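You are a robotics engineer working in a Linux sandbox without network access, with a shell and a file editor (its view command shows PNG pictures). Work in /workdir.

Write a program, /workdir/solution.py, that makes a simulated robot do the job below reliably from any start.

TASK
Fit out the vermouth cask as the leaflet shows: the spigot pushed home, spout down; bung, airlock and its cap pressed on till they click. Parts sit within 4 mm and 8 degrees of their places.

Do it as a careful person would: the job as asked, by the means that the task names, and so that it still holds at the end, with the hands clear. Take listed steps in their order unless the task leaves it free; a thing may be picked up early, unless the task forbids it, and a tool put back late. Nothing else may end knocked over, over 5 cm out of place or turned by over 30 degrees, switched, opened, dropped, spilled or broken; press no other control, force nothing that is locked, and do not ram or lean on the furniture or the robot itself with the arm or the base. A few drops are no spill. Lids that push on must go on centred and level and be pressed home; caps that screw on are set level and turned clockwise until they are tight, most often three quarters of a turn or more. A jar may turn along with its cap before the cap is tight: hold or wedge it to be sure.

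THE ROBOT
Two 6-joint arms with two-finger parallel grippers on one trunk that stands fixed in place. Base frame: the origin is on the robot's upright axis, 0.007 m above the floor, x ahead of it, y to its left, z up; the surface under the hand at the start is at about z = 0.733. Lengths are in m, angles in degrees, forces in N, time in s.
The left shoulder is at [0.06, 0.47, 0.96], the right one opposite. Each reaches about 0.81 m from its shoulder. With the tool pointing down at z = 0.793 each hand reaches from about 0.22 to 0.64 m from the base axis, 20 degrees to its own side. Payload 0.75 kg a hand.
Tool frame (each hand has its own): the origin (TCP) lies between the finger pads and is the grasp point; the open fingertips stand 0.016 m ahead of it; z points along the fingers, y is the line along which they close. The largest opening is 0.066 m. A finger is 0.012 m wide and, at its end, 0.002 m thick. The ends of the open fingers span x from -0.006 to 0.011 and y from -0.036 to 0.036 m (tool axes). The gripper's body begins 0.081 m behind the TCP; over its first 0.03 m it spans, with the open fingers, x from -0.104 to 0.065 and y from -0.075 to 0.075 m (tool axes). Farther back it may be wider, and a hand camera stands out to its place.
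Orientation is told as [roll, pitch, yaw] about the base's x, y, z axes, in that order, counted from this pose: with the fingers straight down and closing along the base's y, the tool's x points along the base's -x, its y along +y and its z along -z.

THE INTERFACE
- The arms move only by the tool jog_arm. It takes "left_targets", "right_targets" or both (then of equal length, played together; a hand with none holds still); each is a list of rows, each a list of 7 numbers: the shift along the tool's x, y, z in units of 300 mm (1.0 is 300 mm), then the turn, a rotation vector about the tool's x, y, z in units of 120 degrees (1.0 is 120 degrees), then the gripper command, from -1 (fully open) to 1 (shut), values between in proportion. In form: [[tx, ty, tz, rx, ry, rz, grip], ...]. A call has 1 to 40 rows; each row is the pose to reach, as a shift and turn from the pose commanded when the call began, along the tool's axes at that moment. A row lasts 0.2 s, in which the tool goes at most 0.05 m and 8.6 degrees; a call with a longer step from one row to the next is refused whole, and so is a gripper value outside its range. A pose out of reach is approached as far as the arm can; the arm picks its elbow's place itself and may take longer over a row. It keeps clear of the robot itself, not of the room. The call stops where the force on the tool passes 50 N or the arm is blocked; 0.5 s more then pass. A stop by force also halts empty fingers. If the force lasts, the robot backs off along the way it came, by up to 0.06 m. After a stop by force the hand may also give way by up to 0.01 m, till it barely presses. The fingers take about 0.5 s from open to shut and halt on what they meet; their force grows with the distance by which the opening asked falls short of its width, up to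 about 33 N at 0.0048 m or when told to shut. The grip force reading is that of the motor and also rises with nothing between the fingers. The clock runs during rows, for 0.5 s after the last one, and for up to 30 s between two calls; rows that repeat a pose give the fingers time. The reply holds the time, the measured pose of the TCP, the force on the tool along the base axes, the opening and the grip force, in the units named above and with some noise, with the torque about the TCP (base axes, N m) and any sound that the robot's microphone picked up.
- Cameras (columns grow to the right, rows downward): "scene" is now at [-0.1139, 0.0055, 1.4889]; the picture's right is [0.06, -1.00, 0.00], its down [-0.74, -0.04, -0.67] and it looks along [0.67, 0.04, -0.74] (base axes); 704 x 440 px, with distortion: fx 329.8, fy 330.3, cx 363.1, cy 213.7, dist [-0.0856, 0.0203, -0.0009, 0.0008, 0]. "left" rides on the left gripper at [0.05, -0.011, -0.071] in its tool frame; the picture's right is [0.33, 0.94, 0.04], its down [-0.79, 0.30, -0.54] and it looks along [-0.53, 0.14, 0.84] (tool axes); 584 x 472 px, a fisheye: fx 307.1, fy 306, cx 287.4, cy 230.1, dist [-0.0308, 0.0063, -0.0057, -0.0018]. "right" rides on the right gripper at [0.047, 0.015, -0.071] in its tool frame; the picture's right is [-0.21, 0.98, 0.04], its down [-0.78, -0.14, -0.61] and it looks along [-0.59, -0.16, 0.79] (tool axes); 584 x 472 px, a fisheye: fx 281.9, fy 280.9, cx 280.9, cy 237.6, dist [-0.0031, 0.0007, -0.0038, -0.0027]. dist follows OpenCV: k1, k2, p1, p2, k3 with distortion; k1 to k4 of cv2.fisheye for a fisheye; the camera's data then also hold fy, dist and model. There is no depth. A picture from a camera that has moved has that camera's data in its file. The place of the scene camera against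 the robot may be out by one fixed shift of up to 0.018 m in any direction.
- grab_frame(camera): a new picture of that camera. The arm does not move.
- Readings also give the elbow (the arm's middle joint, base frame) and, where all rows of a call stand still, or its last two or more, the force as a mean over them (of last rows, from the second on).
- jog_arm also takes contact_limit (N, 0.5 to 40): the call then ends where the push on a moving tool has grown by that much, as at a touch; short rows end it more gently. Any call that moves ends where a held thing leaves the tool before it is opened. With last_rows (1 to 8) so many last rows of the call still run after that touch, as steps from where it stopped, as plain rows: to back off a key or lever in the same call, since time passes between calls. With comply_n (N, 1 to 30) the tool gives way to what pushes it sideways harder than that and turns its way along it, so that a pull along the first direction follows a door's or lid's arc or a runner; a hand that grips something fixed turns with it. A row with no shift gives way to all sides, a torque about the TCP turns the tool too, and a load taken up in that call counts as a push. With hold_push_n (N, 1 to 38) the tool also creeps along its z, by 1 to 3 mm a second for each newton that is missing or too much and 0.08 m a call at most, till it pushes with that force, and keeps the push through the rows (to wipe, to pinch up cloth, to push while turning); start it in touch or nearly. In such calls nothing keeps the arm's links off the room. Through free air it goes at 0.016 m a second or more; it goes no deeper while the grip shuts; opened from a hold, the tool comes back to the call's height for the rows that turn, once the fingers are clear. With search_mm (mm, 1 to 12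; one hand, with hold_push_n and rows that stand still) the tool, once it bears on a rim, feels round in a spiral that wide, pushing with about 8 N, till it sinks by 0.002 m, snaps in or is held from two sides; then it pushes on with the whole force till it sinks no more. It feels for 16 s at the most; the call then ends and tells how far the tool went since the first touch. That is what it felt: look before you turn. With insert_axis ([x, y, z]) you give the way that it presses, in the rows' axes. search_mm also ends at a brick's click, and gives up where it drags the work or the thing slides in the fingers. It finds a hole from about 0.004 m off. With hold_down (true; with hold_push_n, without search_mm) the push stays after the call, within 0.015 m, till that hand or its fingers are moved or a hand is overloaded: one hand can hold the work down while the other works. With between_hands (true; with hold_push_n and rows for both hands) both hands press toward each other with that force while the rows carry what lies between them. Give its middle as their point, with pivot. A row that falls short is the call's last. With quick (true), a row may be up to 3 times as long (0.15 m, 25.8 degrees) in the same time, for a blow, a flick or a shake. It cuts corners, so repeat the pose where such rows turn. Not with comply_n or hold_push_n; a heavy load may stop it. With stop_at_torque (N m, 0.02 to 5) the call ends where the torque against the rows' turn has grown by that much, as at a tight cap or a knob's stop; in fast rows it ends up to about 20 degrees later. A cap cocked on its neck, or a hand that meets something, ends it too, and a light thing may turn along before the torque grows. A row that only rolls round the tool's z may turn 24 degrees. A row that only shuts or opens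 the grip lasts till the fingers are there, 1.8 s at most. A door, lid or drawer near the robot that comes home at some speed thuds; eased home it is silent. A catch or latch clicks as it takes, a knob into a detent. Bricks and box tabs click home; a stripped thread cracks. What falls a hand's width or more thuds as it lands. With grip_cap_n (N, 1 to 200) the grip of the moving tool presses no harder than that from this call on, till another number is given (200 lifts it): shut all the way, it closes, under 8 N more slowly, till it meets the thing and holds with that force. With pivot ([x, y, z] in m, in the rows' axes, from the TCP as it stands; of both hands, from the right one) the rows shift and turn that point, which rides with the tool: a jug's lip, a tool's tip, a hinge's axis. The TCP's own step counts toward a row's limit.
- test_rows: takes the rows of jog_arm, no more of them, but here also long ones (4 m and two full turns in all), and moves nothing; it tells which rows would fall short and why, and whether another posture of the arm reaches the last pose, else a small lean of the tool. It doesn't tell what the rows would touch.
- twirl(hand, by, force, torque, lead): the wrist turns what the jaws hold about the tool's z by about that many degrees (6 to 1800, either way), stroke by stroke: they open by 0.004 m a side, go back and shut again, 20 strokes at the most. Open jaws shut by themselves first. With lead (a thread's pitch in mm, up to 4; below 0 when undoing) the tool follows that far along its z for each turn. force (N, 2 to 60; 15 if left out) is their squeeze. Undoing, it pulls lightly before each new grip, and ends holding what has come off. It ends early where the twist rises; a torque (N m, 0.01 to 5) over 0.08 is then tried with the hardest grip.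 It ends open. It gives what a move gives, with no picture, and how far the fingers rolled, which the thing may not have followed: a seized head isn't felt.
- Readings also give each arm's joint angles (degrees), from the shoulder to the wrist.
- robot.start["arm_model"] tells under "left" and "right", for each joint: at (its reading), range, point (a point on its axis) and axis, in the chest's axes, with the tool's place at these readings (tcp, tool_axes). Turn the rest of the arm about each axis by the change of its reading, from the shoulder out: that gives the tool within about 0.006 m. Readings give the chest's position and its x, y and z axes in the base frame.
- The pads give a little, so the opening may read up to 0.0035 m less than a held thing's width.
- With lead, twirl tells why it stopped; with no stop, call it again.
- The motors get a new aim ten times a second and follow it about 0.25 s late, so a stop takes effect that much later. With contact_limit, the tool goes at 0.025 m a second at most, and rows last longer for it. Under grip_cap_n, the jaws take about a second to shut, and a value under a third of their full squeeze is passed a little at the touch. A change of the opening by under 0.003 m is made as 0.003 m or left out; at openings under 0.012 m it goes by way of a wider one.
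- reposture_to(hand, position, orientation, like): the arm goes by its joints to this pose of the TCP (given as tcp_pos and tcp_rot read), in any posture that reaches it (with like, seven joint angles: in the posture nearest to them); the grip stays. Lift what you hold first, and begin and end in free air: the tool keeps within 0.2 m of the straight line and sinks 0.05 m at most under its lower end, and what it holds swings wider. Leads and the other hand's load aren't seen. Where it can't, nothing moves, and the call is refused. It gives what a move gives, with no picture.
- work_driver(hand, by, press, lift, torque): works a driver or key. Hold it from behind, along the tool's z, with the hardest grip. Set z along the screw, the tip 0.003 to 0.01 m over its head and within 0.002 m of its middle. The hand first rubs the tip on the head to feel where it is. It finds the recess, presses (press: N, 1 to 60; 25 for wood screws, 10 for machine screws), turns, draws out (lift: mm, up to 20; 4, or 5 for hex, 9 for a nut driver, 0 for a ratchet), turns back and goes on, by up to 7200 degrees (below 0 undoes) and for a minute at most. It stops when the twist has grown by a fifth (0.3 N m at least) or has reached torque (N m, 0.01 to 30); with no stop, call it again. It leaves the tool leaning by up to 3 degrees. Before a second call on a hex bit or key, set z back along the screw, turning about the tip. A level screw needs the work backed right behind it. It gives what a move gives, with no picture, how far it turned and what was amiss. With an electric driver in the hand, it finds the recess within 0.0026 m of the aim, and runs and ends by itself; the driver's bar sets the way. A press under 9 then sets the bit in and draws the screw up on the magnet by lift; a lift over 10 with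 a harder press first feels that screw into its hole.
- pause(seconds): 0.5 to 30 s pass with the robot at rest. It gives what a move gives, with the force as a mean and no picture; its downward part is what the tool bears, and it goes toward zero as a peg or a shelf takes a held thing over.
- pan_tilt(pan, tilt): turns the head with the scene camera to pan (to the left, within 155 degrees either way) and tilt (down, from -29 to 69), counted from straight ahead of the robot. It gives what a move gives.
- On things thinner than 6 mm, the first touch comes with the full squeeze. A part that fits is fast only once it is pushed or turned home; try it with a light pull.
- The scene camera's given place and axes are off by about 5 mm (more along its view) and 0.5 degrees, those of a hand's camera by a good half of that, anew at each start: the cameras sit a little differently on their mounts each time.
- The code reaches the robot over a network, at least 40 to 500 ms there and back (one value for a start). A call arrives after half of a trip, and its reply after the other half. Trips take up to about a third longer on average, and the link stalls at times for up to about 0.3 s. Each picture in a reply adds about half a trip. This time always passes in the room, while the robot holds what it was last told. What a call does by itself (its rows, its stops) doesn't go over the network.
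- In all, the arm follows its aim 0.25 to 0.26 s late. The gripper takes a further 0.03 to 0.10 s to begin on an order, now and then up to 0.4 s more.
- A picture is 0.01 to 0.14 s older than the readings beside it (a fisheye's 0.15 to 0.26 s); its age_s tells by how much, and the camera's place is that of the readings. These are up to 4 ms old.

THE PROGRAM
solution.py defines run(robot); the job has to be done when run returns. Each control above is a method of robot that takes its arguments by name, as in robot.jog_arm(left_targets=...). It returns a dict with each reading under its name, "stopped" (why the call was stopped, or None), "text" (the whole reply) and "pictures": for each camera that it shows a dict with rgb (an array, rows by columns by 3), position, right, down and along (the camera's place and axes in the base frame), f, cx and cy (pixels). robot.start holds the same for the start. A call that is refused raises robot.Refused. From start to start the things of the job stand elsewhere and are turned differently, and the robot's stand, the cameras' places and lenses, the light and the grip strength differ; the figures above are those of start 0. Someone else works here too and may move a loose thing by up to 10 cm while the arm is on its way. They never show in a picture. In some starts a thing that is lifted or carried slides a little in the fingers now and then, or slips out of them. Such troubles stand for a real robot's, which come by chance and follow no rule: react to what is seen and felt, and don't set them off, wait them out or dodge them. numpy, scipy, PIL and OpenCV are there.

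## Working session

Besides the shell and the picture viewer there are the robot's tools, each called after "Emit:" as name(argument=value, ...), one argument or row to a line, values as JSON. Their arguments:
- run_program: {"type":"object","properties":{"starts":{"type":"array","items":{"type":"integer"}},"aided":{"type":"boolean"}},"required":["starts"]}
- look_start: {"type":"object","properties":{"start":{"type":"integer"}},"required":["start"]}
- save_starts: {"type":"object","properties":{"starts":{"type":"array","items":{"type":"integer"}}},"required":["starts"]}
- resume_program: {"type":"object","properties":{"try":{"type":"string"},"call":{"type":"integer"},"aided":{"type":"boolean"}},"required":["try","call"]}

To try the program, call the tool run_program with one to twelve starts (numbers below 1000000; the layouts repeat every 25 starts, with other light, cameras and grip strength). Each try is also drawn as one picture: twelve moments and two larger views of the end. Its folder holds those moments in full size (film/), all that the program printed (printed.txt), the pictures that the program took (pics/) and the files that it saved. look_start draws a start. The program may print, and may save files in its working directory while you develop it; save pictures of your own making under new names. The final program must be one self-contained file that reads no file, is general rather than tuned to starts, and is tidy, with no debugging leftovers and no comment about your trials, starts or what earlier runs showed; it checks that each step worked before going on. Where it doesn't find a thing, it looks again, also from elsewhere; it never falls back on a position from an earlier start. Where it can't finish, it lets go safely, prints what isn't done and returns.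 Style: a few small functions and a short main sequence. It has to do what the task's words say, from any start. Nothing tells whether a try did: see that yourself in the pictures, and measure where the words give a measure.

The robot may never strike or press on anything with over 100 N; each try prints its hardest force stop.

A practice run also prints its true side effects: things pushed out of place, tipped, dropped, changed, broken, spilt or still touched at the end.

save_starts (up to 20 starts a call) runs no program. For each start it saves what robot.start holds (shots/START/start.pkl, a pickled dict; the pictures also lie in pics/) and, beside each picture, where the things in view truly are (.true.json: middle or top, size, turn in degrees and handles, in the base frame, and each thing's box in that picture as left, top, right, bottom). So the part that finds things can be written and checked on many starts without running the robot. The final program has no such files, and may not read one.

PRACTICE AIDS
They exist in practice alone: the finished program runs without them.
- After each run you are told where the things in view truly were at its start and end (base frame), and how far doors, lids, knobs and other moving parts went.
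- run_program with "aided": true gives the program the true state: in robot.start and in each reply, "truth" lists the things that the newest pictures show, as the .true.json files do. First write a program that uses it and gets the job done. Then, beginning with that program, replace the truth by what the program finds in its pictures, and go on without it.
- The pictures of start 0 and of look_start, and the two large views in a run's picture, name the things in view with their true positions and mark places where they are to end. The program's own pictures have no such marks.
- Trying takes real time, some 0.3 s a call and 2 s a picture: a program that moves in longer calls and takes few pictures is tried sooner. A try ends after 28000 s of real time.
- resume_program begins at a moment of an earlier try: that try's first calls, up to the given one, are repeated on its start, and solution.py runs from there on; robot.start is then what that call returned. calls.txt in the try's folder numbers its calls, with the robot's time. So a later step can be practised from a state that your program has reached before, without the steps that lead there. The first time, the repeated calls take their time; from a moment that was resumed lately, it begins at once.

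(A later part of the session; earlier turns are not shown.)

```bash
cd /workdir && wc -l src/*.py && ls dev
```

```text
   78 src/10_geometry.py
  134 src/20_shapes.py
   31 src/25_parts.py
  201 src/30_arm.py
  131 src/40_vision.py
  110 src/45_calibration.py
  155 src/50_finding.py
  199 src/60_planning.py
  161 src/70_scene.py
  206 src/80_skills.py
 1406 total
__pycache__
a1.py
a2.py
a3.py
a4.py
a5.py
a6.py
a7.py
a8.py
b1.py
b2.py
b3.py
b4.py
b5.py
b6.py
b7.py
b8.py
b9.py
ba.py
build.sh
c1.py
c2.py
c3.py
c4.py
c5.py
c6.py
c7.py
c8.py
closeup_run.py
col.pkl
d1.py
dims.py
e.py
ed.py
exp.py
exp_brace.py
h.py
k1.py
l.sh
lag.npy
layouts.pkl
layouts.py
lib.py
m0.jpg
m1.jpg
m2.jpg
m3.jpg
mock.py
mont.py
p.py
plot.py
sc.py
stage1.pkl
stage2.pkl
stage3.pkl
t.py
tab.py
tail.py
tight.py
truths.pkl
truths.py
v.jpg
v2.jpg
w.py
why.py
x.py
```

```bash
cd /workdir && cat src/10*.py src/20*.py src/25*.py src/30*.py
```

```text
"""Fit out the vermouth cask: drip cup, spigot, handle, bung, airlock, float and cap.

The hand cameras survey the table, which also calibrates both arms. Each part is then
found by its outline, carried (by way of the table where it must change hands or grip),
fitted and checked by sight. Lengths are in mm, angles in radians, forces in N; poses
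are 4 x 4 matrices in the base frame unless their name says otherwise.
"""
from contextlib import suppress
from copy import copy
from dataclasses import dataclass, replace
from itertools import combinations, product

import cv2
import numpy as np
from numpy.linalg import inv, norm
from scipy import ndimage, sparse
from scipy.spatial import ConvexHull
from scipy.spatial.transform import Rotation

DEG = np.pi / 180
X, Y, Z = np.eye(3)
DICE = np.random.default_rng(0)


class Setback(Exception):
    """A step did not come out as planned."""


# ---------------------------------------------------------------------------- geometry

def pose(shift=(0, 0, 0), turn=(0, 0, 0)):
    """Rigid transforms from shifts and rotation vectors."""
    shift, turn = np.broadcast_arrays(np.asarray(shift, float), np.asarray(turn, float))
    out = np.tile(np.eye(4), shift.shape[:-1] + (1, 1))
    matrices = Rotation.from_rotvec(turn.reshape(-1, 3).copy()).as_matrix()
    out[..., :3, :3] = matrices.reshape(turn.shape + (3,))
    out[..., :3, 3] = shift
    return out


def spin(axis, angles):
    return pose(turn=np.multiply.outer(angles, axis))


def nudge(six):
    return pose(six[..., :3], six[..., 3:])


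def twist(transform):
    """The shift and rotation vector of transforms, as six numbers each."""
    shift = transform[..., :3, 3]
    turn = Rotation.from_matrix(transform[..., :3, :3].reshape(-1, 3, 3)).as_rotvec()
    return np.concatenate([shift, turn.reshape(shift.shape)], -1)


def apply(transform, points):
    """Every one of the points under every one of the transforms."""
    points = np.asarray(points, float)
    if points.ndim == 1:
        return transform[..., :3, :3] @ points + transform[..., :3, 3]
    return points @ np.swapaxes(transform[..., :3, :3], -1, -2) + transform[..., None, :3, 3]


def unit(vectors):
    return vectors / (norm(vectors, axis=-1, keepdims=True) + 1e-12)


def skew(vectors):
    return np.cross(np.eye(3), vectors[..., None, :])


def glide(start, end, step):
    """Poses along the straight way from start to end, at most step apart."""
    way = twist(inv(start) @ end)
    count = int(max(norm(way[:3]), 150 * norm(way[3:])) / step) + 1
    return start @ nudge(np.linspace(0, way, count + 1)[1:])


# ------------------------------------------------------------------------------ shapes

def lathe(*profile, axis=Z, at=(0, 0, 0)):
    """Corners of a convex turned solid, from (radius, height) pairs."""
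    around = apply(spin(axis, np.arange(24) * 15 * DEG), np.roll(axis, 1))
    return np.concatenate([radius * around + height * axis for radius, height in profile]) + at


def box(*spans):
    return np.array(list(product(*spans)), float)


def rounded(corners, radius):
    """A box with its edges rounded off."""
    ball = apply(spin(Z, np.arange(15, 360, 30) * DEG), apply(spin(Y, np.arange(15, 180, 30) * DEG), 1.035 * Z)).reshape(-1, 3)
    return corners.mean(0) + np.sign(ball) * (np.ptp(corners, axis=0) / 2 - radius) + radius * ball


class Shape:
    """A union of convex solids, which looks alike in so many turns about its z axis.

    Solids given as clear do not hide what lies behind them."""

    def __init__(self, *solids, clear=(), turns=1):
        self.turns, self.alike = turns, spin(Z, np.arange(turns) * 2 * np.pi / turns)
        self.corners = np.concatenate([*solids, *clear])
        self.middle = (self.corners.min(0) + self.corners.max(0)) / 2
        self.radius = norm(self.corners - self.middle, axis=1).max()
        self.solids, edges = [], []
        for corners in (*solids, *clear):
            hull, middle = ConvexHull(corners), corners.mean(0)
            radius = norm(corners - middle, axis=1).max()
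            self.solids.append((middle, radius, np.unique(hull.equations.round(4), axis=0)))
            for face, corner in np.argwhere(hull.neighbors > np.arange(len(hull.neighbors))[:, None]):
                normals = hull.equations[[face, hull.neighbors[face, corner]], :3]
                start, end = corners[np.delete(hull.simplices[face], corner)]
                if normals[0] @ normals[1] < .9999:
                    count = int(norm(end - start) / max(3, radius / 9)) + 1
                    edges += [(start + (end - start) * (k + .5) / count, unit(end - start), *normals)
                              for k in range(count)]
        self.opaque, self.edges = self.solids[:len(solids)], np.swapaxes(edges, 0, 1)
        points = DICE.uniform(self.corners.min(0), self.corners.max(0), (int(60 * self.radius), 3))
        self.inside = points[Thing('', self, np.eye(4)).distance(points) < 0]


@dataclass(eq=False)
class Thing:
    name: str
    shape: Shape
    pose: np.ndarray
    scale: float = 1

    def place(self, points):
        return apply(self.pose, np.asarray(points) * self.scale)

    def local(self, points):
        return apply(inv(self.pose), points) / self.scale

    @property
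    def middle(self):
        return self.place(self.shape.middle)

    def distance(self, points, far=60):
        """How far points lie outside the thing, up to far."""
        points = self.local(points)
        out = np.full(points.shape[:-1], float(far))
        close = norm(points - self.shape.middle, axis=-1) < self.shape.radius + far
        points, gaps = points[close], out[close]
        for middle, radius, planes in self.shape.solids:
            near = norm(points - middle, axis=1) - radius < gaps
            gaps[near] = np.minimum(gaps[near], (planes[:, :3] @ points[near].T + planes[:, 3:]).max(0) * self.scale)
        out[close] = gaps
        return out

    def hides(self, eye, points, margin):
        """Which of the points the thing, grown by margin, hides from the eye."""
        eye = self.local(eye)
        rays, hidden = self.local(points) - eye, np.zeros(len(points), bool)
        directions = unit(rays)
        for middle, radius, planes in self.shape.opaque:
            near = ~hidden & (norm(middle - eye) ** 2 - (directions @ (middle - eye)) ** 2 < (radius + margin) ** 2)
            if near.any():
                rate = planes[:, :3] @ rays[near].T + 1e-9
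                share = (margin - planes[:, :3] @ eye - planes[:, 3])[:, None] / rate
                hidden[near] = np.where(rate < 0, share, 0).max(0) < np.where(rate > 0, share, 1).min(0)
        return hidden

    def outline(self, eye):
        """Points and directions of the edges that show from the eye."""
        points, along, first, second = self.shape.edges
        to_eye = unit(self.local(eye) - points)
        facing = np.sort([(first * to_eye).sum(1), (second * to_eye).sum(1)], axis=0)
        shown = (facing[1] > 0) & ((facing[0] < 0) | ((first * second).sum(1) < .85))
        shown[shown] = ~self.hides(eye, self.place(points[shown]), -.15)
        return self.place(points[shown]), along[shown] @ self.pose[:3, :3].T


def staves(*profile):
    return lathe(*profile, axis=X, at=110.7 * Z)


def disc(radius, height, **place):
    return lathe((radius, height - .1), (radius, height), **place)


ROUND = 360
HOOPS = [(71.4, 34.9), (70, 48.1), (65.4, 75.9), (61.7, 92.8)]
BOARD = box((-184.8, 84.6), (-59.7, 59.7), (.5, 10))
CASK = Shape(staves((71.4, -34.9), (72.1, 0), (71.4, 34.9)),
             *[staves(*np.multiply(HOOPS[k:k + 2], (1, end))) for k in range(3) for end in (1, -1)],
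             *[box((54.2 * end, 69.6 * end), (-55, 55), (10, 62)) for end in (1, -1)],
             BOARD, lathe((19.1, 175), (19.1, 195)),
             clear=[disc(13.8, 195.1), disc(25, 15.8, at=-150 * X), disc(29, 15.5, at=-150 * X)])
BLOCK = Shape(box((-85, 85), (-40, 40), (0, 22)), turns=2)
REST = Shape(box((-60, 60), (-25, 25), (0, 7.3)),
             *[box(x, y, (7.3, top)) for x in ((-15.8, -8.2), (36.3, 43.9))
               for y, top in (((-20, 20), 31.2), ((-20, -11), 40.3), ((11, 20), 40.3))])
LEAFLET = Shape(np.r_[box((-212, 212), (0, 1), [4]), box((-212, 212), (153, 154), [268])],
                box((-212, 212), (1, 120), (0, 3)))
CUP = Shape(lathe((21.4, 0), (26, 26)), turns=ROUND)
SPIGOT = Shape(lathe((8.3, 0), (9.3, 25.4)), lathe((12.4, 25.4), (12.4, 33.4)), lathe((9.5, 33.4), (9.5, 80)),
               lathe((13.5, -10.6), (13.5, 14.2), axis=X, at=83.4 * Z), lathe((6.5, -10), (5, -29.6), axis=X, at=83.4 * Z),
               clear=[disc(6.8, 14.3, axis=X, at=83.4 * Z)])
HANDLE = Shape(lathe((5.1, 0), (5.1, 17.3)), lathe((8.8, 17.3), (8.8, 22.2)),
               rounded(box((-4.1, 4.1), (-16.8, 16.8), (22.5, 39.5)), 2.4), turns=2)
BUNG = Shape(lathe((11, 0), (12.2, 12)), lathe((17, 12), (17, 26)), clear=[disc(6, 26.1)], turns=ROUND)
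AIRLOCK = Shape(lathe((3.8, 0), (3.8, 16.5)), lathe((3.8, 15.5), (19, 23.5), (19, 66)), turns=ROUND)
FLOAT = Shape(lathe((12.5, 0), (12.5, 31.5), (4.4, 36.5)), lathe((4.4, 35.5), (4.4, 51.2)), turns=ROUND)
CAP = Shape(lathe((22.4, 0), (22.4, 10)), lathe((15.8, 10), (15.8, 25.4)), turns=ROUND)
PLATFORM = Thing('platform', Shape(box((-300, 178), (-620, 620), (0, 838))), np.eye(4))
UNSEEN = Thing('unseen', Shape(box((180, 1e3), (-1e3, 1e3), (0, 980)), box((560, 1e3), (-1e3, 1e3), (0, 1040))), np.eye(4))
TABLE = Shape(box((0, 1e3), (-1e3, 1e3), (-50, 0)))


@dataclass
class Part:
    """What a part looks like, how it is held, and where and how it is fitted to its host."""
    shape: Shape
    colour: str
    host: str
    seat: np.ndarray        # its pose in the host's frame
    depth: float            # how far it goes in, along its own -z
    holds: list             # places along its axis where it may be pinched, with its thickness there
    snaps: bool = False
    stands: bool = True


PARTS = {  # in the leaflet's order
    'cup': Part(CUP, 'red', 'cask', pose((-150, 0, 10)), 6, [(18, 51)]),
    'spigot': Part(SPIGOT, 'wood', 'cask', pose((-67.2, 0, 79.6), -90 * DEG * Y), 25.5, [(50, 19), (58, 19)], stands=False),
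    'handle': Part(HANDLE, 'dark', 'spigot', pose((-3.1, 0, 83.4), 90 * DEG * Y), 17.5, [(30, 8.2), (31, 33.6)]),
    'bung': Part(BUNG, 'red', 'cask', pose(184.5 * Z), 10.5, [(20, 34), (22.5, 34)], snaps=True),
    'airlock': Part(AIRLOCK, 'clear', 'bung', pose(9.6 * Z), 16.5, [(38, 38), (52, 38)], snaps=True, stands=False),
    'float': Part(FLOAT, 'yellow', 'airlock', pose(25.5 * Z), 41, [(49, 9), (24, 25)]),
    'cap': Part(CAP, 'blue', 'airlock', pose(59 * Z), 7, [(19, 31.6), (22, 31.6)], snaps=True),
}
SEE_THROUGH = 'airlock'


def nearest_alike(place, thing):
    """Of the poses in which a thing at this place looks the same, the one nearest to its own."""
    turn, step = inv(place) @ thing.pose, 2 * np.pi / thing.shape.turns
    return place @ spin(Z, step * round(np.arctan2(turn[1, 0] - turn[0, 1], turn[0, 0] + turn[1, 1]) / step))


# -------------------------------------------------------------------------------- arms

JOINT_AXES = np.array([Z, Y, Y, Z, Y, Z])
LINKS = np.array([0 * Z, 0 * Z, 59.55 * X + 300 * Z, 300 * Z, 0 * Z, 199.7 * Z])
JOINT_RANGE = np.array([[-172, -100, 22, -172, -101, -172], [172, 68, 174, 172, 122, 172]]) * DEG
STIFFNESS = np.array([43, 265, 227, 78, 50, 10.4]) * 1e3
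WEIGHTS = [(1, (40, 0, 204), 8), (2, (0, 0, 188), 7), (5, (-10, 0, -130), 9)]
FINGERS_DOWN = spin(Y, np.pi)
OPEN = 66
FINGER = np.r_[box((-2, 7.5), (0, 2), [16.5]), box((-20, 22.5), [4], [-32]), box((-20, 21), [27.5], [-37]),
               box((-23, 29), (5, 26.5), [-70])]
FINGERS = {side: Shape(FINGER * [1, side, 1]) for side in (1, -1)}


def chain(base, joints):
    """The frame after each joint; the last one is the tool's."""
    frames = [base]
    for index, (link, axis) in enumerate(zip(LINKS, JOINT_AXES)):
        frames.append(frames[-1] @ pose(link, joints[..., index, None] * axis))
    return frames[1:]


class Arm:
    """One arm, in its true joint angles: the readings plus the calibrated offsets."""

    def __init__(self, robot, side):
        self.robot, self.side = robot, side
        self.sign = 1 if side == 'left' else -1
        self.shoulder = np.array([60, 470 * self.sign, 960.])
        self.errors, self.heading, self.grip = np.zeros((3, 6)), np.zeros(6), OPEN
        self.load, self.grasp, self.heard_click = None, None, False
        self.read(robot.start)
        self.stated_mount = inv(self.stated) @ camera_pose(robot.start['pictures'][side])
        self.reset_aim()

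    def tool_at(self, joints):
        return chain(self.base, joints)[-1]

    def stated_at(self, readings):
        return chain(pose(self.shoulder), readings)[-1]

    def postures(self, tool):
        """Both elbow-up joint solutions for tool poses; NaN where out of reach."""
        upper, lower, hand = norm(LINKS[[2, 3, 5]], axis=1)
        crank = np.arctan2(LINKS[2, 0], LINKS[2, 2])
        tool = inv(self.base) @ tool
        x, y, z = np.moveaxis(apply(tool, -hand * Z), -1, 0)
        cosine = (x * x + y * y + z * z - upper ** 2 - lower ** 2) / (2 * upper * lower)
        bend, waist = np.arccos(np.clip(cosine, -1, 1)), np.arctan2(y, x)
        lean = np.arctan2(np.hypot(x, y), z) - np.arctan2(lower * np.sin(bend), upper + lower * cosine)
        wrist = spin(Y, -lean - bend) @ spin(Z, -waist) @ tool
        both = np.array([np.stack([waist, lean - crank, bend + crank,
                                   np.arctan2(flip * wrist[..., 1, 2], flip * wrist[..., 0, 2]),
                                   flip * np.arccos(np.clip(wrist[..., 2, 2], -1, 1)),
                                   np.arctan2(flip * wrist[..., 2, 1], -flip * wrist[..., 2, 0])], -1)
                         for flip in (1, -1)])
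        return np.where(np.abs(cosine)[..., None] < 1, both, np.nan)

    def solve(self, tools):
        """Joint angles along a run of tool poses that begins near the present posture."""
        path = [self.joints]
        for options in np.swapaxes(self.postures(np.asarray(tools)), 0, 1):
            if np.isnan(options).any():
                raise Setback('the way is out of reach')
            path.append(options[norm(options - path[-1], axis=1).argmin()])
        return np.array(path[1:])

    def torques(self, joints, link, point, force):
        """The joint torques of a force that acts at a point of a link."""
        frames = np.array(chain(self.base, joints))
        axes = np.einsum('nij,nj->ni', frames[:, :3, :3], JOINT_AXES)
        levers = apply(frames[link], point) - frames[:, :3, 3]
        return np.cross(axes, levers) @ force * (np.arange(6) <= link)

    def lag(self, joints):
        """How far the aim must lead each joint against weight and friction."""
        load = sum(self.torques(joints, link, point, -weight * Z) for link, point, weight in WEIGHTS) / 1e3
        friction = np.array([.15, .48, .35, .15, .2, .15]) + np.array([0, .08, 0, 0, 0, 0]) * np.abs(load)
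        sag = np.array([0, .22, 0, 0, 0, 0]) + np.array([0, .14, .1, .7, .5, 0]) * load
        return (self.heading * friction - sag) * DEG

    @property
    def joints(self):
        return self.reading + self.offset

    @property
    def tool(self):
        return self.tool_at(self.joints)

    @property
    def mount(self):
        return self.stated_mount @ nudge(self.errors[2])

    @property
    def base(self):
        return pose(self.shoulder) @ nudge(self.errors[0])

    @property
    def offset(self):
        return self.errors[1]

    def ask(self, control, **arguments):
        try:
            reply = getattr(self.robot, control)(**arguments)
        except self.robot.Refused as reason:
            raise Setback(reason) from None
        self.heard_click |= any(line.startswith('heard') and ('snap' in line or 'click' in line)
                                for line in reply['text'].splitlines())
        return reply

    def read(self, reply):
        turn = Rotation.from_euler('xyz', reply[self.side + '_tcp_rot'], degrees=True).as_rotvec()
        self.stated = pose(np.array(reply[self.side + '_tcp_pos']) * 1e3, turn) @ FINGERS_DOWN
        angles = np.array(reply[self.side + '_joint angles']) * DEG
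        angles[::2] *= -self.sign
        self.reading = self.sharpen(np.delete(angles, 2), self.stated)
        self.width = reply[self.side + '_gripper_width'] * 1e3
        if self.load:
            self.load.pose = self.tool @ self.grasp

    def sharpen(self, joints, tool):
        """Refine rounded joint readings by the finer reading of the tool's pose."""
        here, scale = inv(self.stated_at(joints)), np.repeat([1, 1 / DEG], 3)
        slope = twist(here @ self.stated_at(joints + 1e-5 * np.eye(6))) * scale * 1e5
        return joints + np.linalg.solve(slope @ slope.T + np.eye(6) / DEG ** 2, slope @ (twist(here @ tool) * scale))

    def reset_aim(self):
        """Hold the present posture by an absolute command, so that the commanded pose is known."""
        self.heading = np.zeros(6)
        self.aim = self.aim_for(self.joints)
        tool, like = self.stated_at(self.aim), np.insert(self.aim, 2, 0) / DEG
        like[::2] *= -self.sign
        turn = Rotation.from_matrix((tool @ FINGERS_DOWN)[:3, :3]).as_euler('xyz', degrees=True)
        self.read(self.ask('reposture_to', hand=self.side, position=(tool[:3, 3] / 1e3).tolist(),
                           orientation=turn.tolist(), like=like.tolist()))

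    def aim_for(self, joints, force=0 * Z, point=0 * Z):
        """The command that holds a posture while a point of the tool pushes with a force."""
        return joints - self.offset + self.lag(joints) + self.torques(joints, 5, point, force) / STIFFNESS

    def follow(self, path):
        """Move through joint postures."""
        aims, self.goal = [self.aim], self.joints
        for joints in path:
            self.heading = np.clip(self.heading + (joints - self.goal) / (.15 * DEG), -1, 1)
            aims += self.steps(aims[-1], self.aim_for(joints))
            self.goal = joints
        self.play(aims[1:])
        if norm((self.tool - self.tool_at(self.goal))[:3, 3]) > 25:
            raise Setback(f'the {self.side} arm fell short')

    def steps(self, start, end):
        """Aims from start to end, close enough together to be rows."""
        for count in range(1, 200):
            aims = np.linspace(start, end, count + 1)
            tools = self.stated_at(aims)
            way = twist(inv(tools[:-1]) @ tools[1:])
            if norm(way[:, :3], axis=1).max() < 40 and norm(way[:, 3:], axis=1).max() < 8 * DEG \
                    and np.abs(end - start).max() < 10 * DEG * count:
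                return list(aims[1:])

    def play(self, aims):
        """Send the arm through these aims, and let it come to rest."""
        aims = np.array(aims + aims[-1:] * 2)
        for batch in np.array_split(aims, len(aims) // 22 + 1):
            rows = twist(inv(self.stated_at(self.aim)) @ self.stated_at(batch)) / np.repeat([300, 120 * DEG], 3)
            rows = np.c_[rows, np.full(len(rows), 1 - 2 * self.grip / OPEN)]
            reply = self.ask('jog_arm', **{self.side + '_targets': rows.tolist()})
            self.read(reply)
            self.aim = self.reading if reply['stopped'] else batch[-1]
            if reply['stopped']:
                raise Setback(reply['stopped'])

    def line(self, tool, step=15):
        self.follow(self.solve(glide(self.tool, tool, step)))

    def settle(self, tool, within=1.5):
        """Go straight to a pose, and correct until the readings agree with it."""
        self.line(tool, 10)
        for _ in range(3):
            if norm(twist(inv(tool) @ self.tool) * np.repeat([1, 40], 3)) < within:
                break
            self.line(tool)

    def push(self, force, point=0 * Z):
        """Bear with a force on whatever keeps this point of the tool from its last goal."""
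        self.play(self.steps(self.aim, self.aim_for(self.goal, force, point)))

    def set_grip(self, width):
        self.grip = min(width, OPEN)
        self.play([self.aim])

    def look(self):
        return View(self, self.ask('grab_frame', camera=self.side)['pictures'][self.side])


def camera_pose(picture):
    axes = np.array([picture['right'], picture['down'], picture['along']]).T
    return pose(np.array(picture['position']) * 1e3, Rotation.from_matrix(axes).as_rotvec())
```

```bash
cd /workdir && cat src/40*.py src/45*.py src/50*.py
```

```text
# ------------------------------------------------------------------------------ vision

class View:
    """A picture from a hand camera."""

    def __init__(self, arm, picture):
        self.arm, self.picture, self.stated = arm, picture, camera_pose(picture)
        self.reading, self.width = arm.reading, arm.width
        self.locate()

    def camera_for(self, errors):
        """Where the camera was, given errors of the arm's base, its joints and the camera's mount."""
        base, joints, mount = np.moveaxis(errors, -2, 0)
        tool = chain(pose(self.arm.shoulder) @ nudge(base), self.reading + joints)[-1]
        return tool @ inv(self.arm.stated_at(self.reading)) @ self.stated @ nudge(mount)

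    def locate(self):
        """Work out from the arm's calibration where the camera and the fingers were."""
        self.camera = self.camera_for(self.arm.errors)
        self.eye, self.tool = self.camera[:3, 3], self.camera @ inv(self.arm.mount)
        self.screens = [Thing('finger', shape, self.tool @ pose(side * self.width / 2 * Y))
                        for side, shape in FINGERS.items()]

    def bend(self, angles):
        return np.polyval([*self.picture['dist'][::-1], 1], np.minimum(angles ** 2, 1.7))

    def project(self, points):
        x, y, z = np.moveaxis(apply(inv(self.camera), points), -1, 0)
        off_axis, lens = np.hypot(x, y) + 1e-9, self.picture
        angles = np.arctan2(off_axis, z)
        stretch = angles * self.bend(angles) / off_axis
        return np.stack([lens['cx'] + lens['f'] * stretch * x, lens['cy'] + lens['fy'] * stretch * y], -1)

    def rays(self, pixels):
        """Directions, in the camera's axes, in which pixels look."""
        lens = self.picture
        flat = (pixels - [lens['cx'], lens['cy']]) / [lens['f'], lens['fy']]
        angles = bent = norm(flat, axis=1, keepdims=True)
        for _ in range(10):
            angles = bent / self.bend(angles)
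        return np.c_[np.sin(angles) * unit(flat), np.cos(angles)]

    def sees(self, points, screens=(), margin=1.5):
        """Which points are in the picture, and behind neither the fingers nor the screens."""
        half = np.array(self.picture['rgb'].shape[1::-1]) / 2
        spread = np.abs(self.project(points) - half)
        seen = (spread < half - 4).all(1) & (norm(spread, axis=1) < .82 * norm(half))
        for thing in (*self.screens, *screens):
            seen[seen] = ~thing.hides(self.eye, points[seen], margin)
        return seen


def sample(image, pixels):
    """Values of an image at a two-dimensional array of pixels."""
    return cv2.remap(image, pixels.astype(np.float32), None, cv2.INTER_LINEAR, borderMode=cv2.BORDER_REPLICATE)


SCAN = np.arange(-16, 17)
WIDE, ROUGH, FINE = [(4, 8), (3, 6), (2, 6)], [(1.2, 8), (.9, 5)], [(.5, 3), (0, 2)]


def scan_edges(thing, view, screens, axes, grain=0):
    """Contrast across the thing's expected edges, and how these move with its pose and scale."""
    points, along = thing.outline(view.eye)
    seen = view.sees(points, [other for other in screens if other.name not in (thing.name, SEE_THROUGH)])
    if seen.sum() < 8:
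        return np.zeros((0, len(SCAN))), np.zeros((0, 7))
    points, along = points[seen], along[seen]
    pixels = view.project(points)
    slope = (view.project(points[:, None] + .1 * np.eye(3)) - pixels[:, None]) * 10
    stride = max(1, grain * view.picture['f'] / norm(points - view.eye, axis=1).mean())
    tangent = stride * unit(np.einsum('ni,nij->nj', along, slope))
    normal = tangent[:, ::-1] * [1, -1]
    line = pixels[:, None] + SCAN[:, None] * normal[:, None]
    image = cv2.GaussianBlur(view.picture['rgb'], (0, 0), .5 * stride - .4).astype(np.float32)
    strip = np.array([sample(image, line + aside * tangent[:, None]) for aside in (-1.5, 0, 1.5)])
    across = norm(np.gradient(strip.mean(0), axis=1), axis=2)
    aslant = norm(strip[2] - strip[0], axis=2) / 3
    contrast = across ** 3 / (across ** 2 + (2 * aslant) ** 2 + 1e-3) / (3 + .03 * strip.mean((0, 2, 3))[:, None])
    push, lever = np.einsum('nij,nj->ni', slope, normal) / stride ** 2, points - axes[:3, 3]
    return contrast, np.c_[push @ axes[:3, :3], np.cross(lever, push) @ axes[:3, :3], ((points - thing.pose[:3, 3]) * push).sum(1)]


def pick_edges(contrast, expected, window):
    """Place (in pixels) and weight of the likeliest edge on each scan line."""
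    before, here, after = contrast[:, :-2], contrast[:, 1:-1], contrast[:, 2:]
    places = SCAN[1:-1] + np.clip((after - before) / (4 * here - 2 * (before + after) + 1e-6), -.5, .5)
    likely = here ** 2 / (1 + here ** 2) * (here >= np.maximum(before, after))
    likely = likely / (1 + ((places.T - expected).T / window) ** 2) ** 2
    best = np.arange(len(here)), (likely * here ** .25).argmax(1)
    return places[best], likely[best]


def fit(thing, views, screens, freedom, axes=None, passes=ROUGH + FINE):
    """Move a thing onto the edges in the views; returns the share of its outline that is met.

    freedom is how far it may be off: shifts and turns (degrees) in the given axes, then scale."""
    axes = pose(thing.pose[:3, 3]) if axes is None else axes
    doubt = np.resize([*freedom, 0], 7) * [1, 1, 1, DEG, DEG, DEG, 1] + 1e-7
    total = np.zeros(7)
    for grain, window in passes:
        contrast, slope = map(np.concatenate, zip(*[scan_edges(thing, view, screens, axes, grain) for view in views]))
        step = np.zeros(7)
        for _ in range(4):
            places, weights = pick_edges(contrast, slope @ step, window)
            weighted = slope.T * weights / (3 * window ** 2)
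            step = np.linalg.solve(weighted @ slope + np.diag(doubt ** -2), weighted @ places - total / doubt ** 2)
        total += step
        thing.pose = axes @ nudge(step[:6]) @ inv(axes) @ thing.pose
        thing.scale *= 1 + step[6]
    return weights.sum() / (len(weights) + 12)


def search(thing, views, screens, freedom, axes=None, tries=10):
    """Fit a thing from its expected pose and from others around that; returns the best share met, and its pose."""
    axes = pose(thing.middle) if axes is None else axes
    doubt, options = np.multiply(freedom, [1, 1, 1, DEG, DEG, DEG]) + 1e-7, []
    for index in range(tries):
        option = replace(thing, pose=axes @ nudge(DICE.normal(0, doubt) * (index > 1)) @ inv(axes) @ thing.pose)
        met = fit(option, views, screens, freedom, axes, ROUGH + FINE if index else FINE * 2)
        option.pose = nearest_alike(option.pose, thing)
        surprise = norm(twist(inv(axes) @ option.pose @ inv(thing.pose) @ axes) / (doubt + 1e-3))
        options.append((met - .015 * surprise, met, option.pose))
    return max(options, key=lambda option: option[0])[1:]


def unless_clearly(usual, unusual):
    """The result of the usual search, unless that of the other is clearly better."""
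    return usual if usual[0] > .85 * unusual[0] else unusual


# ------------------------------------------------------------------------- calibration

ARM_DOUBT = np.repeat([3, .3 * DEG, .5 * DEG, 3 * DEG, 3, .4 * DEG], 3)


def landmarks(view):
    """Camera rays and descriptors of the picture's distinctive spots."""
    grey = cv2.cvtColor(view.picture['rgb'], cv2.COLOR_RGB2GRAY)
    spots, marks = cv2.SIFT_create(1500, contrastThreshold=.015).detectAndCompute(grey, None)
    rays = view.rays(np.array([spot.pt for spot in spots]) - .25)
    seen = view.sees(apply(view.camera, 300 * rays), margin=2.5)
    return rays[seen], np.sqrt(marks / marks.sum(1, keepdims=True))[seen]


def pair_up(views, spots, tolerance):
    """Indices of the spots that look alike in two views and whose rays about meet."""
    ours, theirs = (rays @ view.camera[:3, :3].T for view, (rays, _) in zip(views, spots))
    baseline = unit(views[1].eye - views[0].eye)
    parallax = np.arccos(theirs @ baseline) - np.arccos(ours @ baseline)[:, None]
    meeting = (np.abs(unit(np.cross(baseline, ours)) @ theirs.T) < tolerance) & (-tolerance < parallax) & (parallax < 1)
    alike = spots[0][1] @ spots[1][1].T * meeting
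    second, best = np.partition(alike, -2, axis=1)[:, -2:].T
    partner = alike.argmax(1)
    good = np.flatnonzero((best >= alike.max(0)[partner]) & (1 - best < np.minimum(.08, .5 * (1 - second))))
    return np.c_[good, partner[good]]


def track(views, tolerance):
    """Sightings of the spots that several views share: view number, spot number and ray."""
    spots = [landmarks(view) for view in views]
    starts = np.cumsum([0] + [len(rays) for rays, _ in spots])
    links = np.concatenate([pair_up((views[a], views[b]), (spots[a], spots[b]), tolerance) + starts[[a, b]]
                            for a, b in combinations(range(len(views)), 2)])
    graph = sparse.coo_matrix((np.ones(len(links)), links.T), shape=(starts[-1],) * 2)
    labels = sparse.csgraph.connected_components(graph, directed=False)[1]
    kept = np.bincount(labels)[labels] > 1
    return (np.repeat(np.arange(len(views)), np.diff(starts))[kept], np.unique(labels[kept], return_inverse=True)[1],
            np.concatenate([rays for rays, _ in spots])[kept])


def blocks(matrices, columns):
    return sparse.bsr_matrix((matrices, columns, np.arange(len(columns) + 1))).tocsr()


def triangulate(views, sightings, window):
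    """For each sighting: the eye, the ray, the way from the eye to the spot, and a weight."""
    seer, spot, rays = sightings
    cameras = np.array([view.camera for view in views])[seer]
    eyes, rays = cameras[:, :3, 3], np.einsum('nij,nj->ni', cameras[:, :3, :3], rays)
    across = np.eye(3) - rays[:, :, None] * rays[:, None]
    weights, ranges = np.ones(len(rays)), np.full(len(rays), 1500.)
    for _ in range(4):
        pull = (across + 1e-6 * np.eye(3)) * ((weights / ranges) ** 2)[:, None, None]
        firmness, moment = np.zeros((spot.max() + 1, 3, 3)), np.zeros((spot.max() + 1, 3, 1))
        np.add.at(firmness, spot, pull)
        np.add.at(moment, spot, pull @ (eyes + rays * ranges[:, None])[..., None])
        ways = np.linalg.solve(firmness, moment)[spot, :, 0] - eyes
        ranges = norm(ways, axis=1)
        misses = norm(unit(ways) - rays, axis=1)
        used, weights = weights, 1 / (1 + (misses / window) ** 2 + (120 / ranges) ** 6)
    return eyes, rays, ways, used


def sighting_equations(views, sightings, slopes, window):
    """Normal equations, in the arms' errors, for making the rays to each spot meet."""
    eyes, rays, ways, weights = triangulate(views, sightings, window)
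    (seer, spot, _), ranges, used = sightings, norm(ways, axis=1), 2 * weights / window
    lean = (np.eye(3) - unit(ways)[:, :, None] * unit(ways)[:, None]) * (used / ranges)[:, None, None]
    by_camera = np.concatenate([-lean, lean @ skew(eyes) + skew(rays) * used[:, None, None]], 2)
    by_error = (by_camera @ slopes[seer]).reshape(3 * len(rays), -1)
    by_error = np.c_[by_error, ((rays - unit(ways)) * used[:, None]).ravel()]
    firmness = np.tile(1e-9 * np.eye(3), (spot.max() + 1, 1, 1))
    np.add.at(firmness, spot, lean @ lean)
    shared = blocks(lean, spot).T @ by_error
    return by_error.T @ by_error - shared.T @ (blocks(inv(firmness), np.arange(len(firmness))) @ shared)


def edge_equations(views, thing, screens, slopes, window):
    """Normal equations, in the arms' errors, for meeting the edges of a thing that stands level."""
    system = np.diag(np.r_[np.array([50, 50, 50, 1e-6, 1e-6, .1, .1]) ** -2, np.zeros(slopes.shape[2] + 1)])
    for view, slope in zip(views, slopes):
        contrast, by_thing = scan_edges(thing, view, screens, np.eye(4))
        places, weights = pick_edges(contrast, 0, window)
        rows = np.c_[by_thing, -by_thing[:, :6] @ slope, places]
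        system += rows.T * weights @ rows / 2
    return system[7:, 7:] - system[7:, :7] @ np.linalg.solve(system[:7, :7], system[:7, 7:])


def calibrate(arms, views, windows, things=()):
    """Find the arms' errors from spots in the room and the edges of known things; returns the spots."""
    sightings, count = track(views, 2 * windows[0]), len(ARM_DOUBT)
    for window in windows:
        slopes = np.zeros((len(views), 6, 2 * count))
        for view, slope in zip(views, slopes):
            varied = view.camera_for(view.arm.errors + 1e-6 * np.eye(count).reshape(count, -1, 6))
            slope[:, arms.index(view.arm) * count + np.arange(count)] = twist(varied @ inv(view.camera)).T * 1e6
        system = sighting_equations(views, sightings, slopes, window)
        system += sum(edge_equations(views, thing, things, slopes, 600 * window) for thing in things)
        errors, trust = np.ravel([arm.errors for arm in arms]), np.tile(ARM_DOUBT, 2) ** -2
        step = np.linalg.solve(system[:-1, :-1] + np.diag(trust), system[:-1, -1] - trust * errors)
        for arm, change in zip(arms, step.reshape(2, -1, 6)):
            arm.errors += change
        for view in views:
            view.locate()
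        for thing in things:
            fit(thing, views, things, (5, 5, 5, 0, 0, 1, .01), passes=FINE[:1])
    eyes, _, ways, weights = triangulate(views, sightings, window)
    return (eyes + ways)[weights > .8]


# ----------------------------------------------------------------------- finding things

CELL, LEVELS, CORNER = 3, 19, np.array([130, -580, 0])
PLAN = CORNER + CELL * np.moveaxis(np.mgrid[:222, :414, :1], 0, -1)[:, :, 0]
COLOURS = {  # red less green, green less blue, and red, as shares of the table's grey: means, then spreads
    'table': ((0, 0, 1), (.015, .02, .12)),
    'shade': ((.02, .03, .7), (.025, .035, .2)),
    'wood': ((.16, .23, 1.25), (.07, .1, .22)),
    'dark': ((.14, .09, .5), (.045, .06, .22)),
    'red': ((.47, .19, 1.05), (.15, .12, .3)),
    'yellow': ((.16, .55, 1.15), (.08, .18, .25)),
    'blue': ((-.26, -.36, .43), (.1, .13, .25)),
    'clear': ((-.09, .01, 1.05), (.035, .045, .18)),
}


def commonest(pixels):
    pixels = DICE.choice(pixels, 500)
    traits = np.log(pixels) @ [[1, 0, .1], [-1, 1, 0], [0, -1, 0]]
    alike = norm(traits[:, None] - traits, axis=2) < .03
    return np.median(pixels[alike[alike.sum(1).argmax()]], axis=0)


def colour_shares(plan):
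    """For each pixel of a picture scaled to the table's grey, the likelihood of each colour."""
    traits = plan @ np.float32([[1, 0, 1], [-1, 1, 0], [0, -1, 0]])
    odds = np.stack([(1 + (((traits - mean) / spread) ** 2).sum(-1) / 8) ** -5.5 / spread.prod()
                     for mean, spread in np.float32(list(COLOURS.values()))], -1)
    return odds / odds.sum(-1, keepdims=True)


class Chart:
    """How well the views agree on each colour, for the cells of the space just above the table."""

    def __init__(self, views, level, screens):
        self.corner = CORNER + level * Z
        sums = np.zeros((LEVELS, *PLAN.shape[:2], len(COLOURS) + 1), np.float32)
        for view in views:
            coarse = PLAN[1::3, 1::3] + level * Z
            seen = view.sees(coarse.reshape(-1, 3), screens, 2).reshape(coarse.shape[:2]).repeat(3, 0).repeat(3, 1)
            plan = sample(view.picture['rgb'], view.project(PLAN + level * Z)) + np.float32(3)
            core = seen & (np.abs(PLAN - [400, 60, 0]) < [190, 370, 1]).all(-1)
            if core.sum() < 2000:
                continue
            votes = np.log(.06 + colour_shares(plan / commonest(plan[core])))
            votes = np.dstack([votes, np.ones_like(plan[..., 0])]) * seen[..., None]
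            row, column, height = (view.eye - self.corner) / CELL
            for index in range(LEVELS):
                towards_eye = cv2.getRotationMatrix2D((column, row), 0, 1 - index / height)
                sums[index] += cv2.warpAffine(votes, towards_eye, PLAN.shape[1::-1])
        self.cells = {colour: np.exp((sums[..., index] - .6) / (sums[..., -1] + .3)).transpose(1, 2, 0)
                      for index, colour in enumerate(COLOURS)}

    def at(self, colour, points):
        index = np.clip(np.rint((points - self.corner) / CELL).astype(int), 0, np.array(self.cells[colour].shape) - 1)
        return self.cells[colour][tuple(np.moveaxis(index, -1, 0))]

    def erase(self, thing):
        near = norm((PLAN - thing.middle)[..., :2], axis=-1) < 1.1 * thing.shape.radius + 10
        outside = thing.distance(PLAN[near][:, None] + np.outer(self.corner[2] + CELL * np.arange(LEVELS), Z), 5) > 4
        for cells in self.cells.values():
            cells[near] *= outside

    def guesses(self, thing, cells, stance, count=3):
        """The poses in which the thing, in this stance, best fills a blob in the cells, and how well."""
        inside, reach = apply(stance, thing.shape.inside * thing.scale) / CELL, int(thing.shape.radius * thing.scale / CELL) + 4
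        flat = cells @ np.histogram(inside[:, 2], np.arange(LEVELS + 1) - .5, density=True)[0].astype(np.float32)
        turns, fills = spin(Z, np.linspace(0, 2 * np.pi, 2 * reach, endpoint=False)), []
        for turn in turns:
            body = np.histogram2d(*apply(turn, inside).T[:2], np.arange(-reach, reach + 2) - .5)[0]
            ring = ndimage.maximum_filter(body > 0, 7) ^ ndimage.binary_dilation(body)
            fills.append(cv2.filter2D(flat, -1, body / body.sum() - ring / ring.sum()))
        fills, found = np.array(fills), []
        for _ in range(count):
            turn, row, column = np.unravel_index(fills.argmax(), fills.shape)
            near = norm(PLAN - PLAN[row, column], axis=2) < thing.shape.radius
            for way in (turn, turn - reach):
                place = PLAN[near][fills[way, near].argmax()] + self.corner * Z
                found.append((fills.max(), pose(place) @ turns[way] @ stance))
            fills[:, near] = -1
        return found


def stances(thing, slack=.01):
    """Poses that lay a thing over the origin, on each of the faces on which it can rest."""
    alike, found = thing.shape.alike, []
    corners = (thing.shape.corners - thing.shape.inside.mean(0) * [len(alike) == 1, 0, 1]) * thing.scale
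    normals, offsets = np.hsplit(ConvexHull(corners).equations, [3])
    stable = (normals @ (-normals * offsets).T + offsets).max(0) < slack
    for down in normals[stable][np.argsort(-offsets[stable, 0])]:
        if all((apply(alike, -down) @ other[2, :3]).max() < .94 for other in found):
            turn = pose(turn=Rotation.align_vectors([-Z, X], [down, (3, 2, 1)], [1, 1e-6])[0].as_rotvec())
            laid = apply(turn, thing.shape.corners * thing.scale)
            found.append(pose(-laid.min(0) - np.ptp(laid, axis=0) * [.5, .5, 0]) @ turn)
    return found


def best_views(thing, views, screens, count=5):
    """The views that show most of a thing, and largest."""
    points = thing.place(thing.shape.corners[::max(1, len(thing.shape.corners) // 12)])
    return sorted(views, key=lambda view: -view.sees(points, screens).mean() / norm(view.eye - thing.middle))[:count]


def find_leaflet(spots, views, cask):
    """The leaflet is the leaning plane that holds most of the landmarks."""
    level = cask.pose[2, 3]
    spots = spots[(np.abs(spots - [650, 100, level + 150]) < [400, 700, 140]).all(1) & (cask.distance(spots) > 10)]
    turns = pose(level * Z) @ spin(Z, np.arange(-180, 0) * DEG)
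    across, back, up = np.moveaxis(apply(inv(turns), spots), -1, 0)
    feet = back - up * np.tan(30 * DEG)
    counts = np.array([np.histogram(row, np.arange(0, 1200, 8))[0] for row in feet])
    turn, foot = np.unravel_index(counts.argmax(), counts.shape)
    middle = np.percentile(across[turn, feet[turn] // 8 == foot], [2, 98]).mean()
    options = [Thing('leaflet', LEAFLET, turns[turn] @ pose((middle + aside, 8 * foot + 6, 0))) for aside in (-40, 0, 40)]
    return max(options, key=lambda leaflet: fit(leaflet, views, [cask], (50, 50, 0, 0, 0, 2, .1), passes=WIDE + ROUGH + FINE))


def find_cask(views):
    """The cask is found by the brown patch of its board on the table, and then by its outline."""
    board, chart = Thing('board', Shape(BOARD), np.eye(4)), Chart(views, 740, [PLATFORM])
    brown = chart.cells['dark'] + chart.cells['red'] > chart.cells['table'] + chart.cells['shade'] + .05
    grey = np.cumsum(chart.cells['table'][..., 1:2] > .3, axis=1)
    guesses = chart.guesses(board, brown & (0 < grey) & (grey < grey[:, -1:]), pose(-board.middle * X))
    options = [Thing('cask', CASK, guess) for _, guess in guesses]
    scores = [fit(cask, views, [PLATFORM], (20, 20, 10, 0, 0, 10, .06), passes=WIDE + ROUGH + FINE) for cask in options]
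    if max(scores) < .5:
        raise Setback('the cask was not found')
    return options[np.argmax(scores)]


def search_lying(thing, views, screens, level, freedom):
    """Search for a thing on the table, where it mostly lies flat but may lean on something."""
    leaning = search(thing, views, screens, freedom)
    flat = replace(thing, pose=leaning[1])
    ups = np.concatenate([apply(flat.shape.alike, stance[2, :3]) for stance in stances(flat)]) @ flat.pose[:3, :3].T
    flat.pose = pose(flat.middle, np.cross(ups[ups[:, 2].argmax()], Z)) @ pose(-flat.middle) @ flat.pose
    flat.pose[2, 3] += level - flat.place(flat.shape.corners)[:, 2].min()
    return unless_clearly(search(flat, views, screens, (3, 3, 1, 0, 0, 3), tries=6), leaning)


def find(thing, colour, chart, views, screens):
    """Search for a thing wherever colour and outline speak most for it."""
    guesses = [guess for stance in stances(thing, 1) for guess in chart.guesses(thing, chart.cells[colour], stance)]
    fullest, tilt = max(filled for filled, _ in guesses), 6 * (thing.name in PARTS)

    def likelihood(option):
        met = fit(option, best_views(option, views, screens), screens, (5, 5, 2.5, tilt, tilt, 15), pose(option.middle))
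        inside = option.place(thing.shape.inside)
        free = np.all([other.distance(inside, 1) > -2 for other in screens], axis=0).mean()
        return met * free * chart.at(colour, inside).mean() ** .3

    best = max((replace(thing, pose=guess) for filled, guess in guesses if filled >= fullest / 2), key=likelihood)
    return search_lying(best, best_views(best, views, screens), screens, chart.corner[2], (3, 3, 2, tilt, tilt, 6))
```

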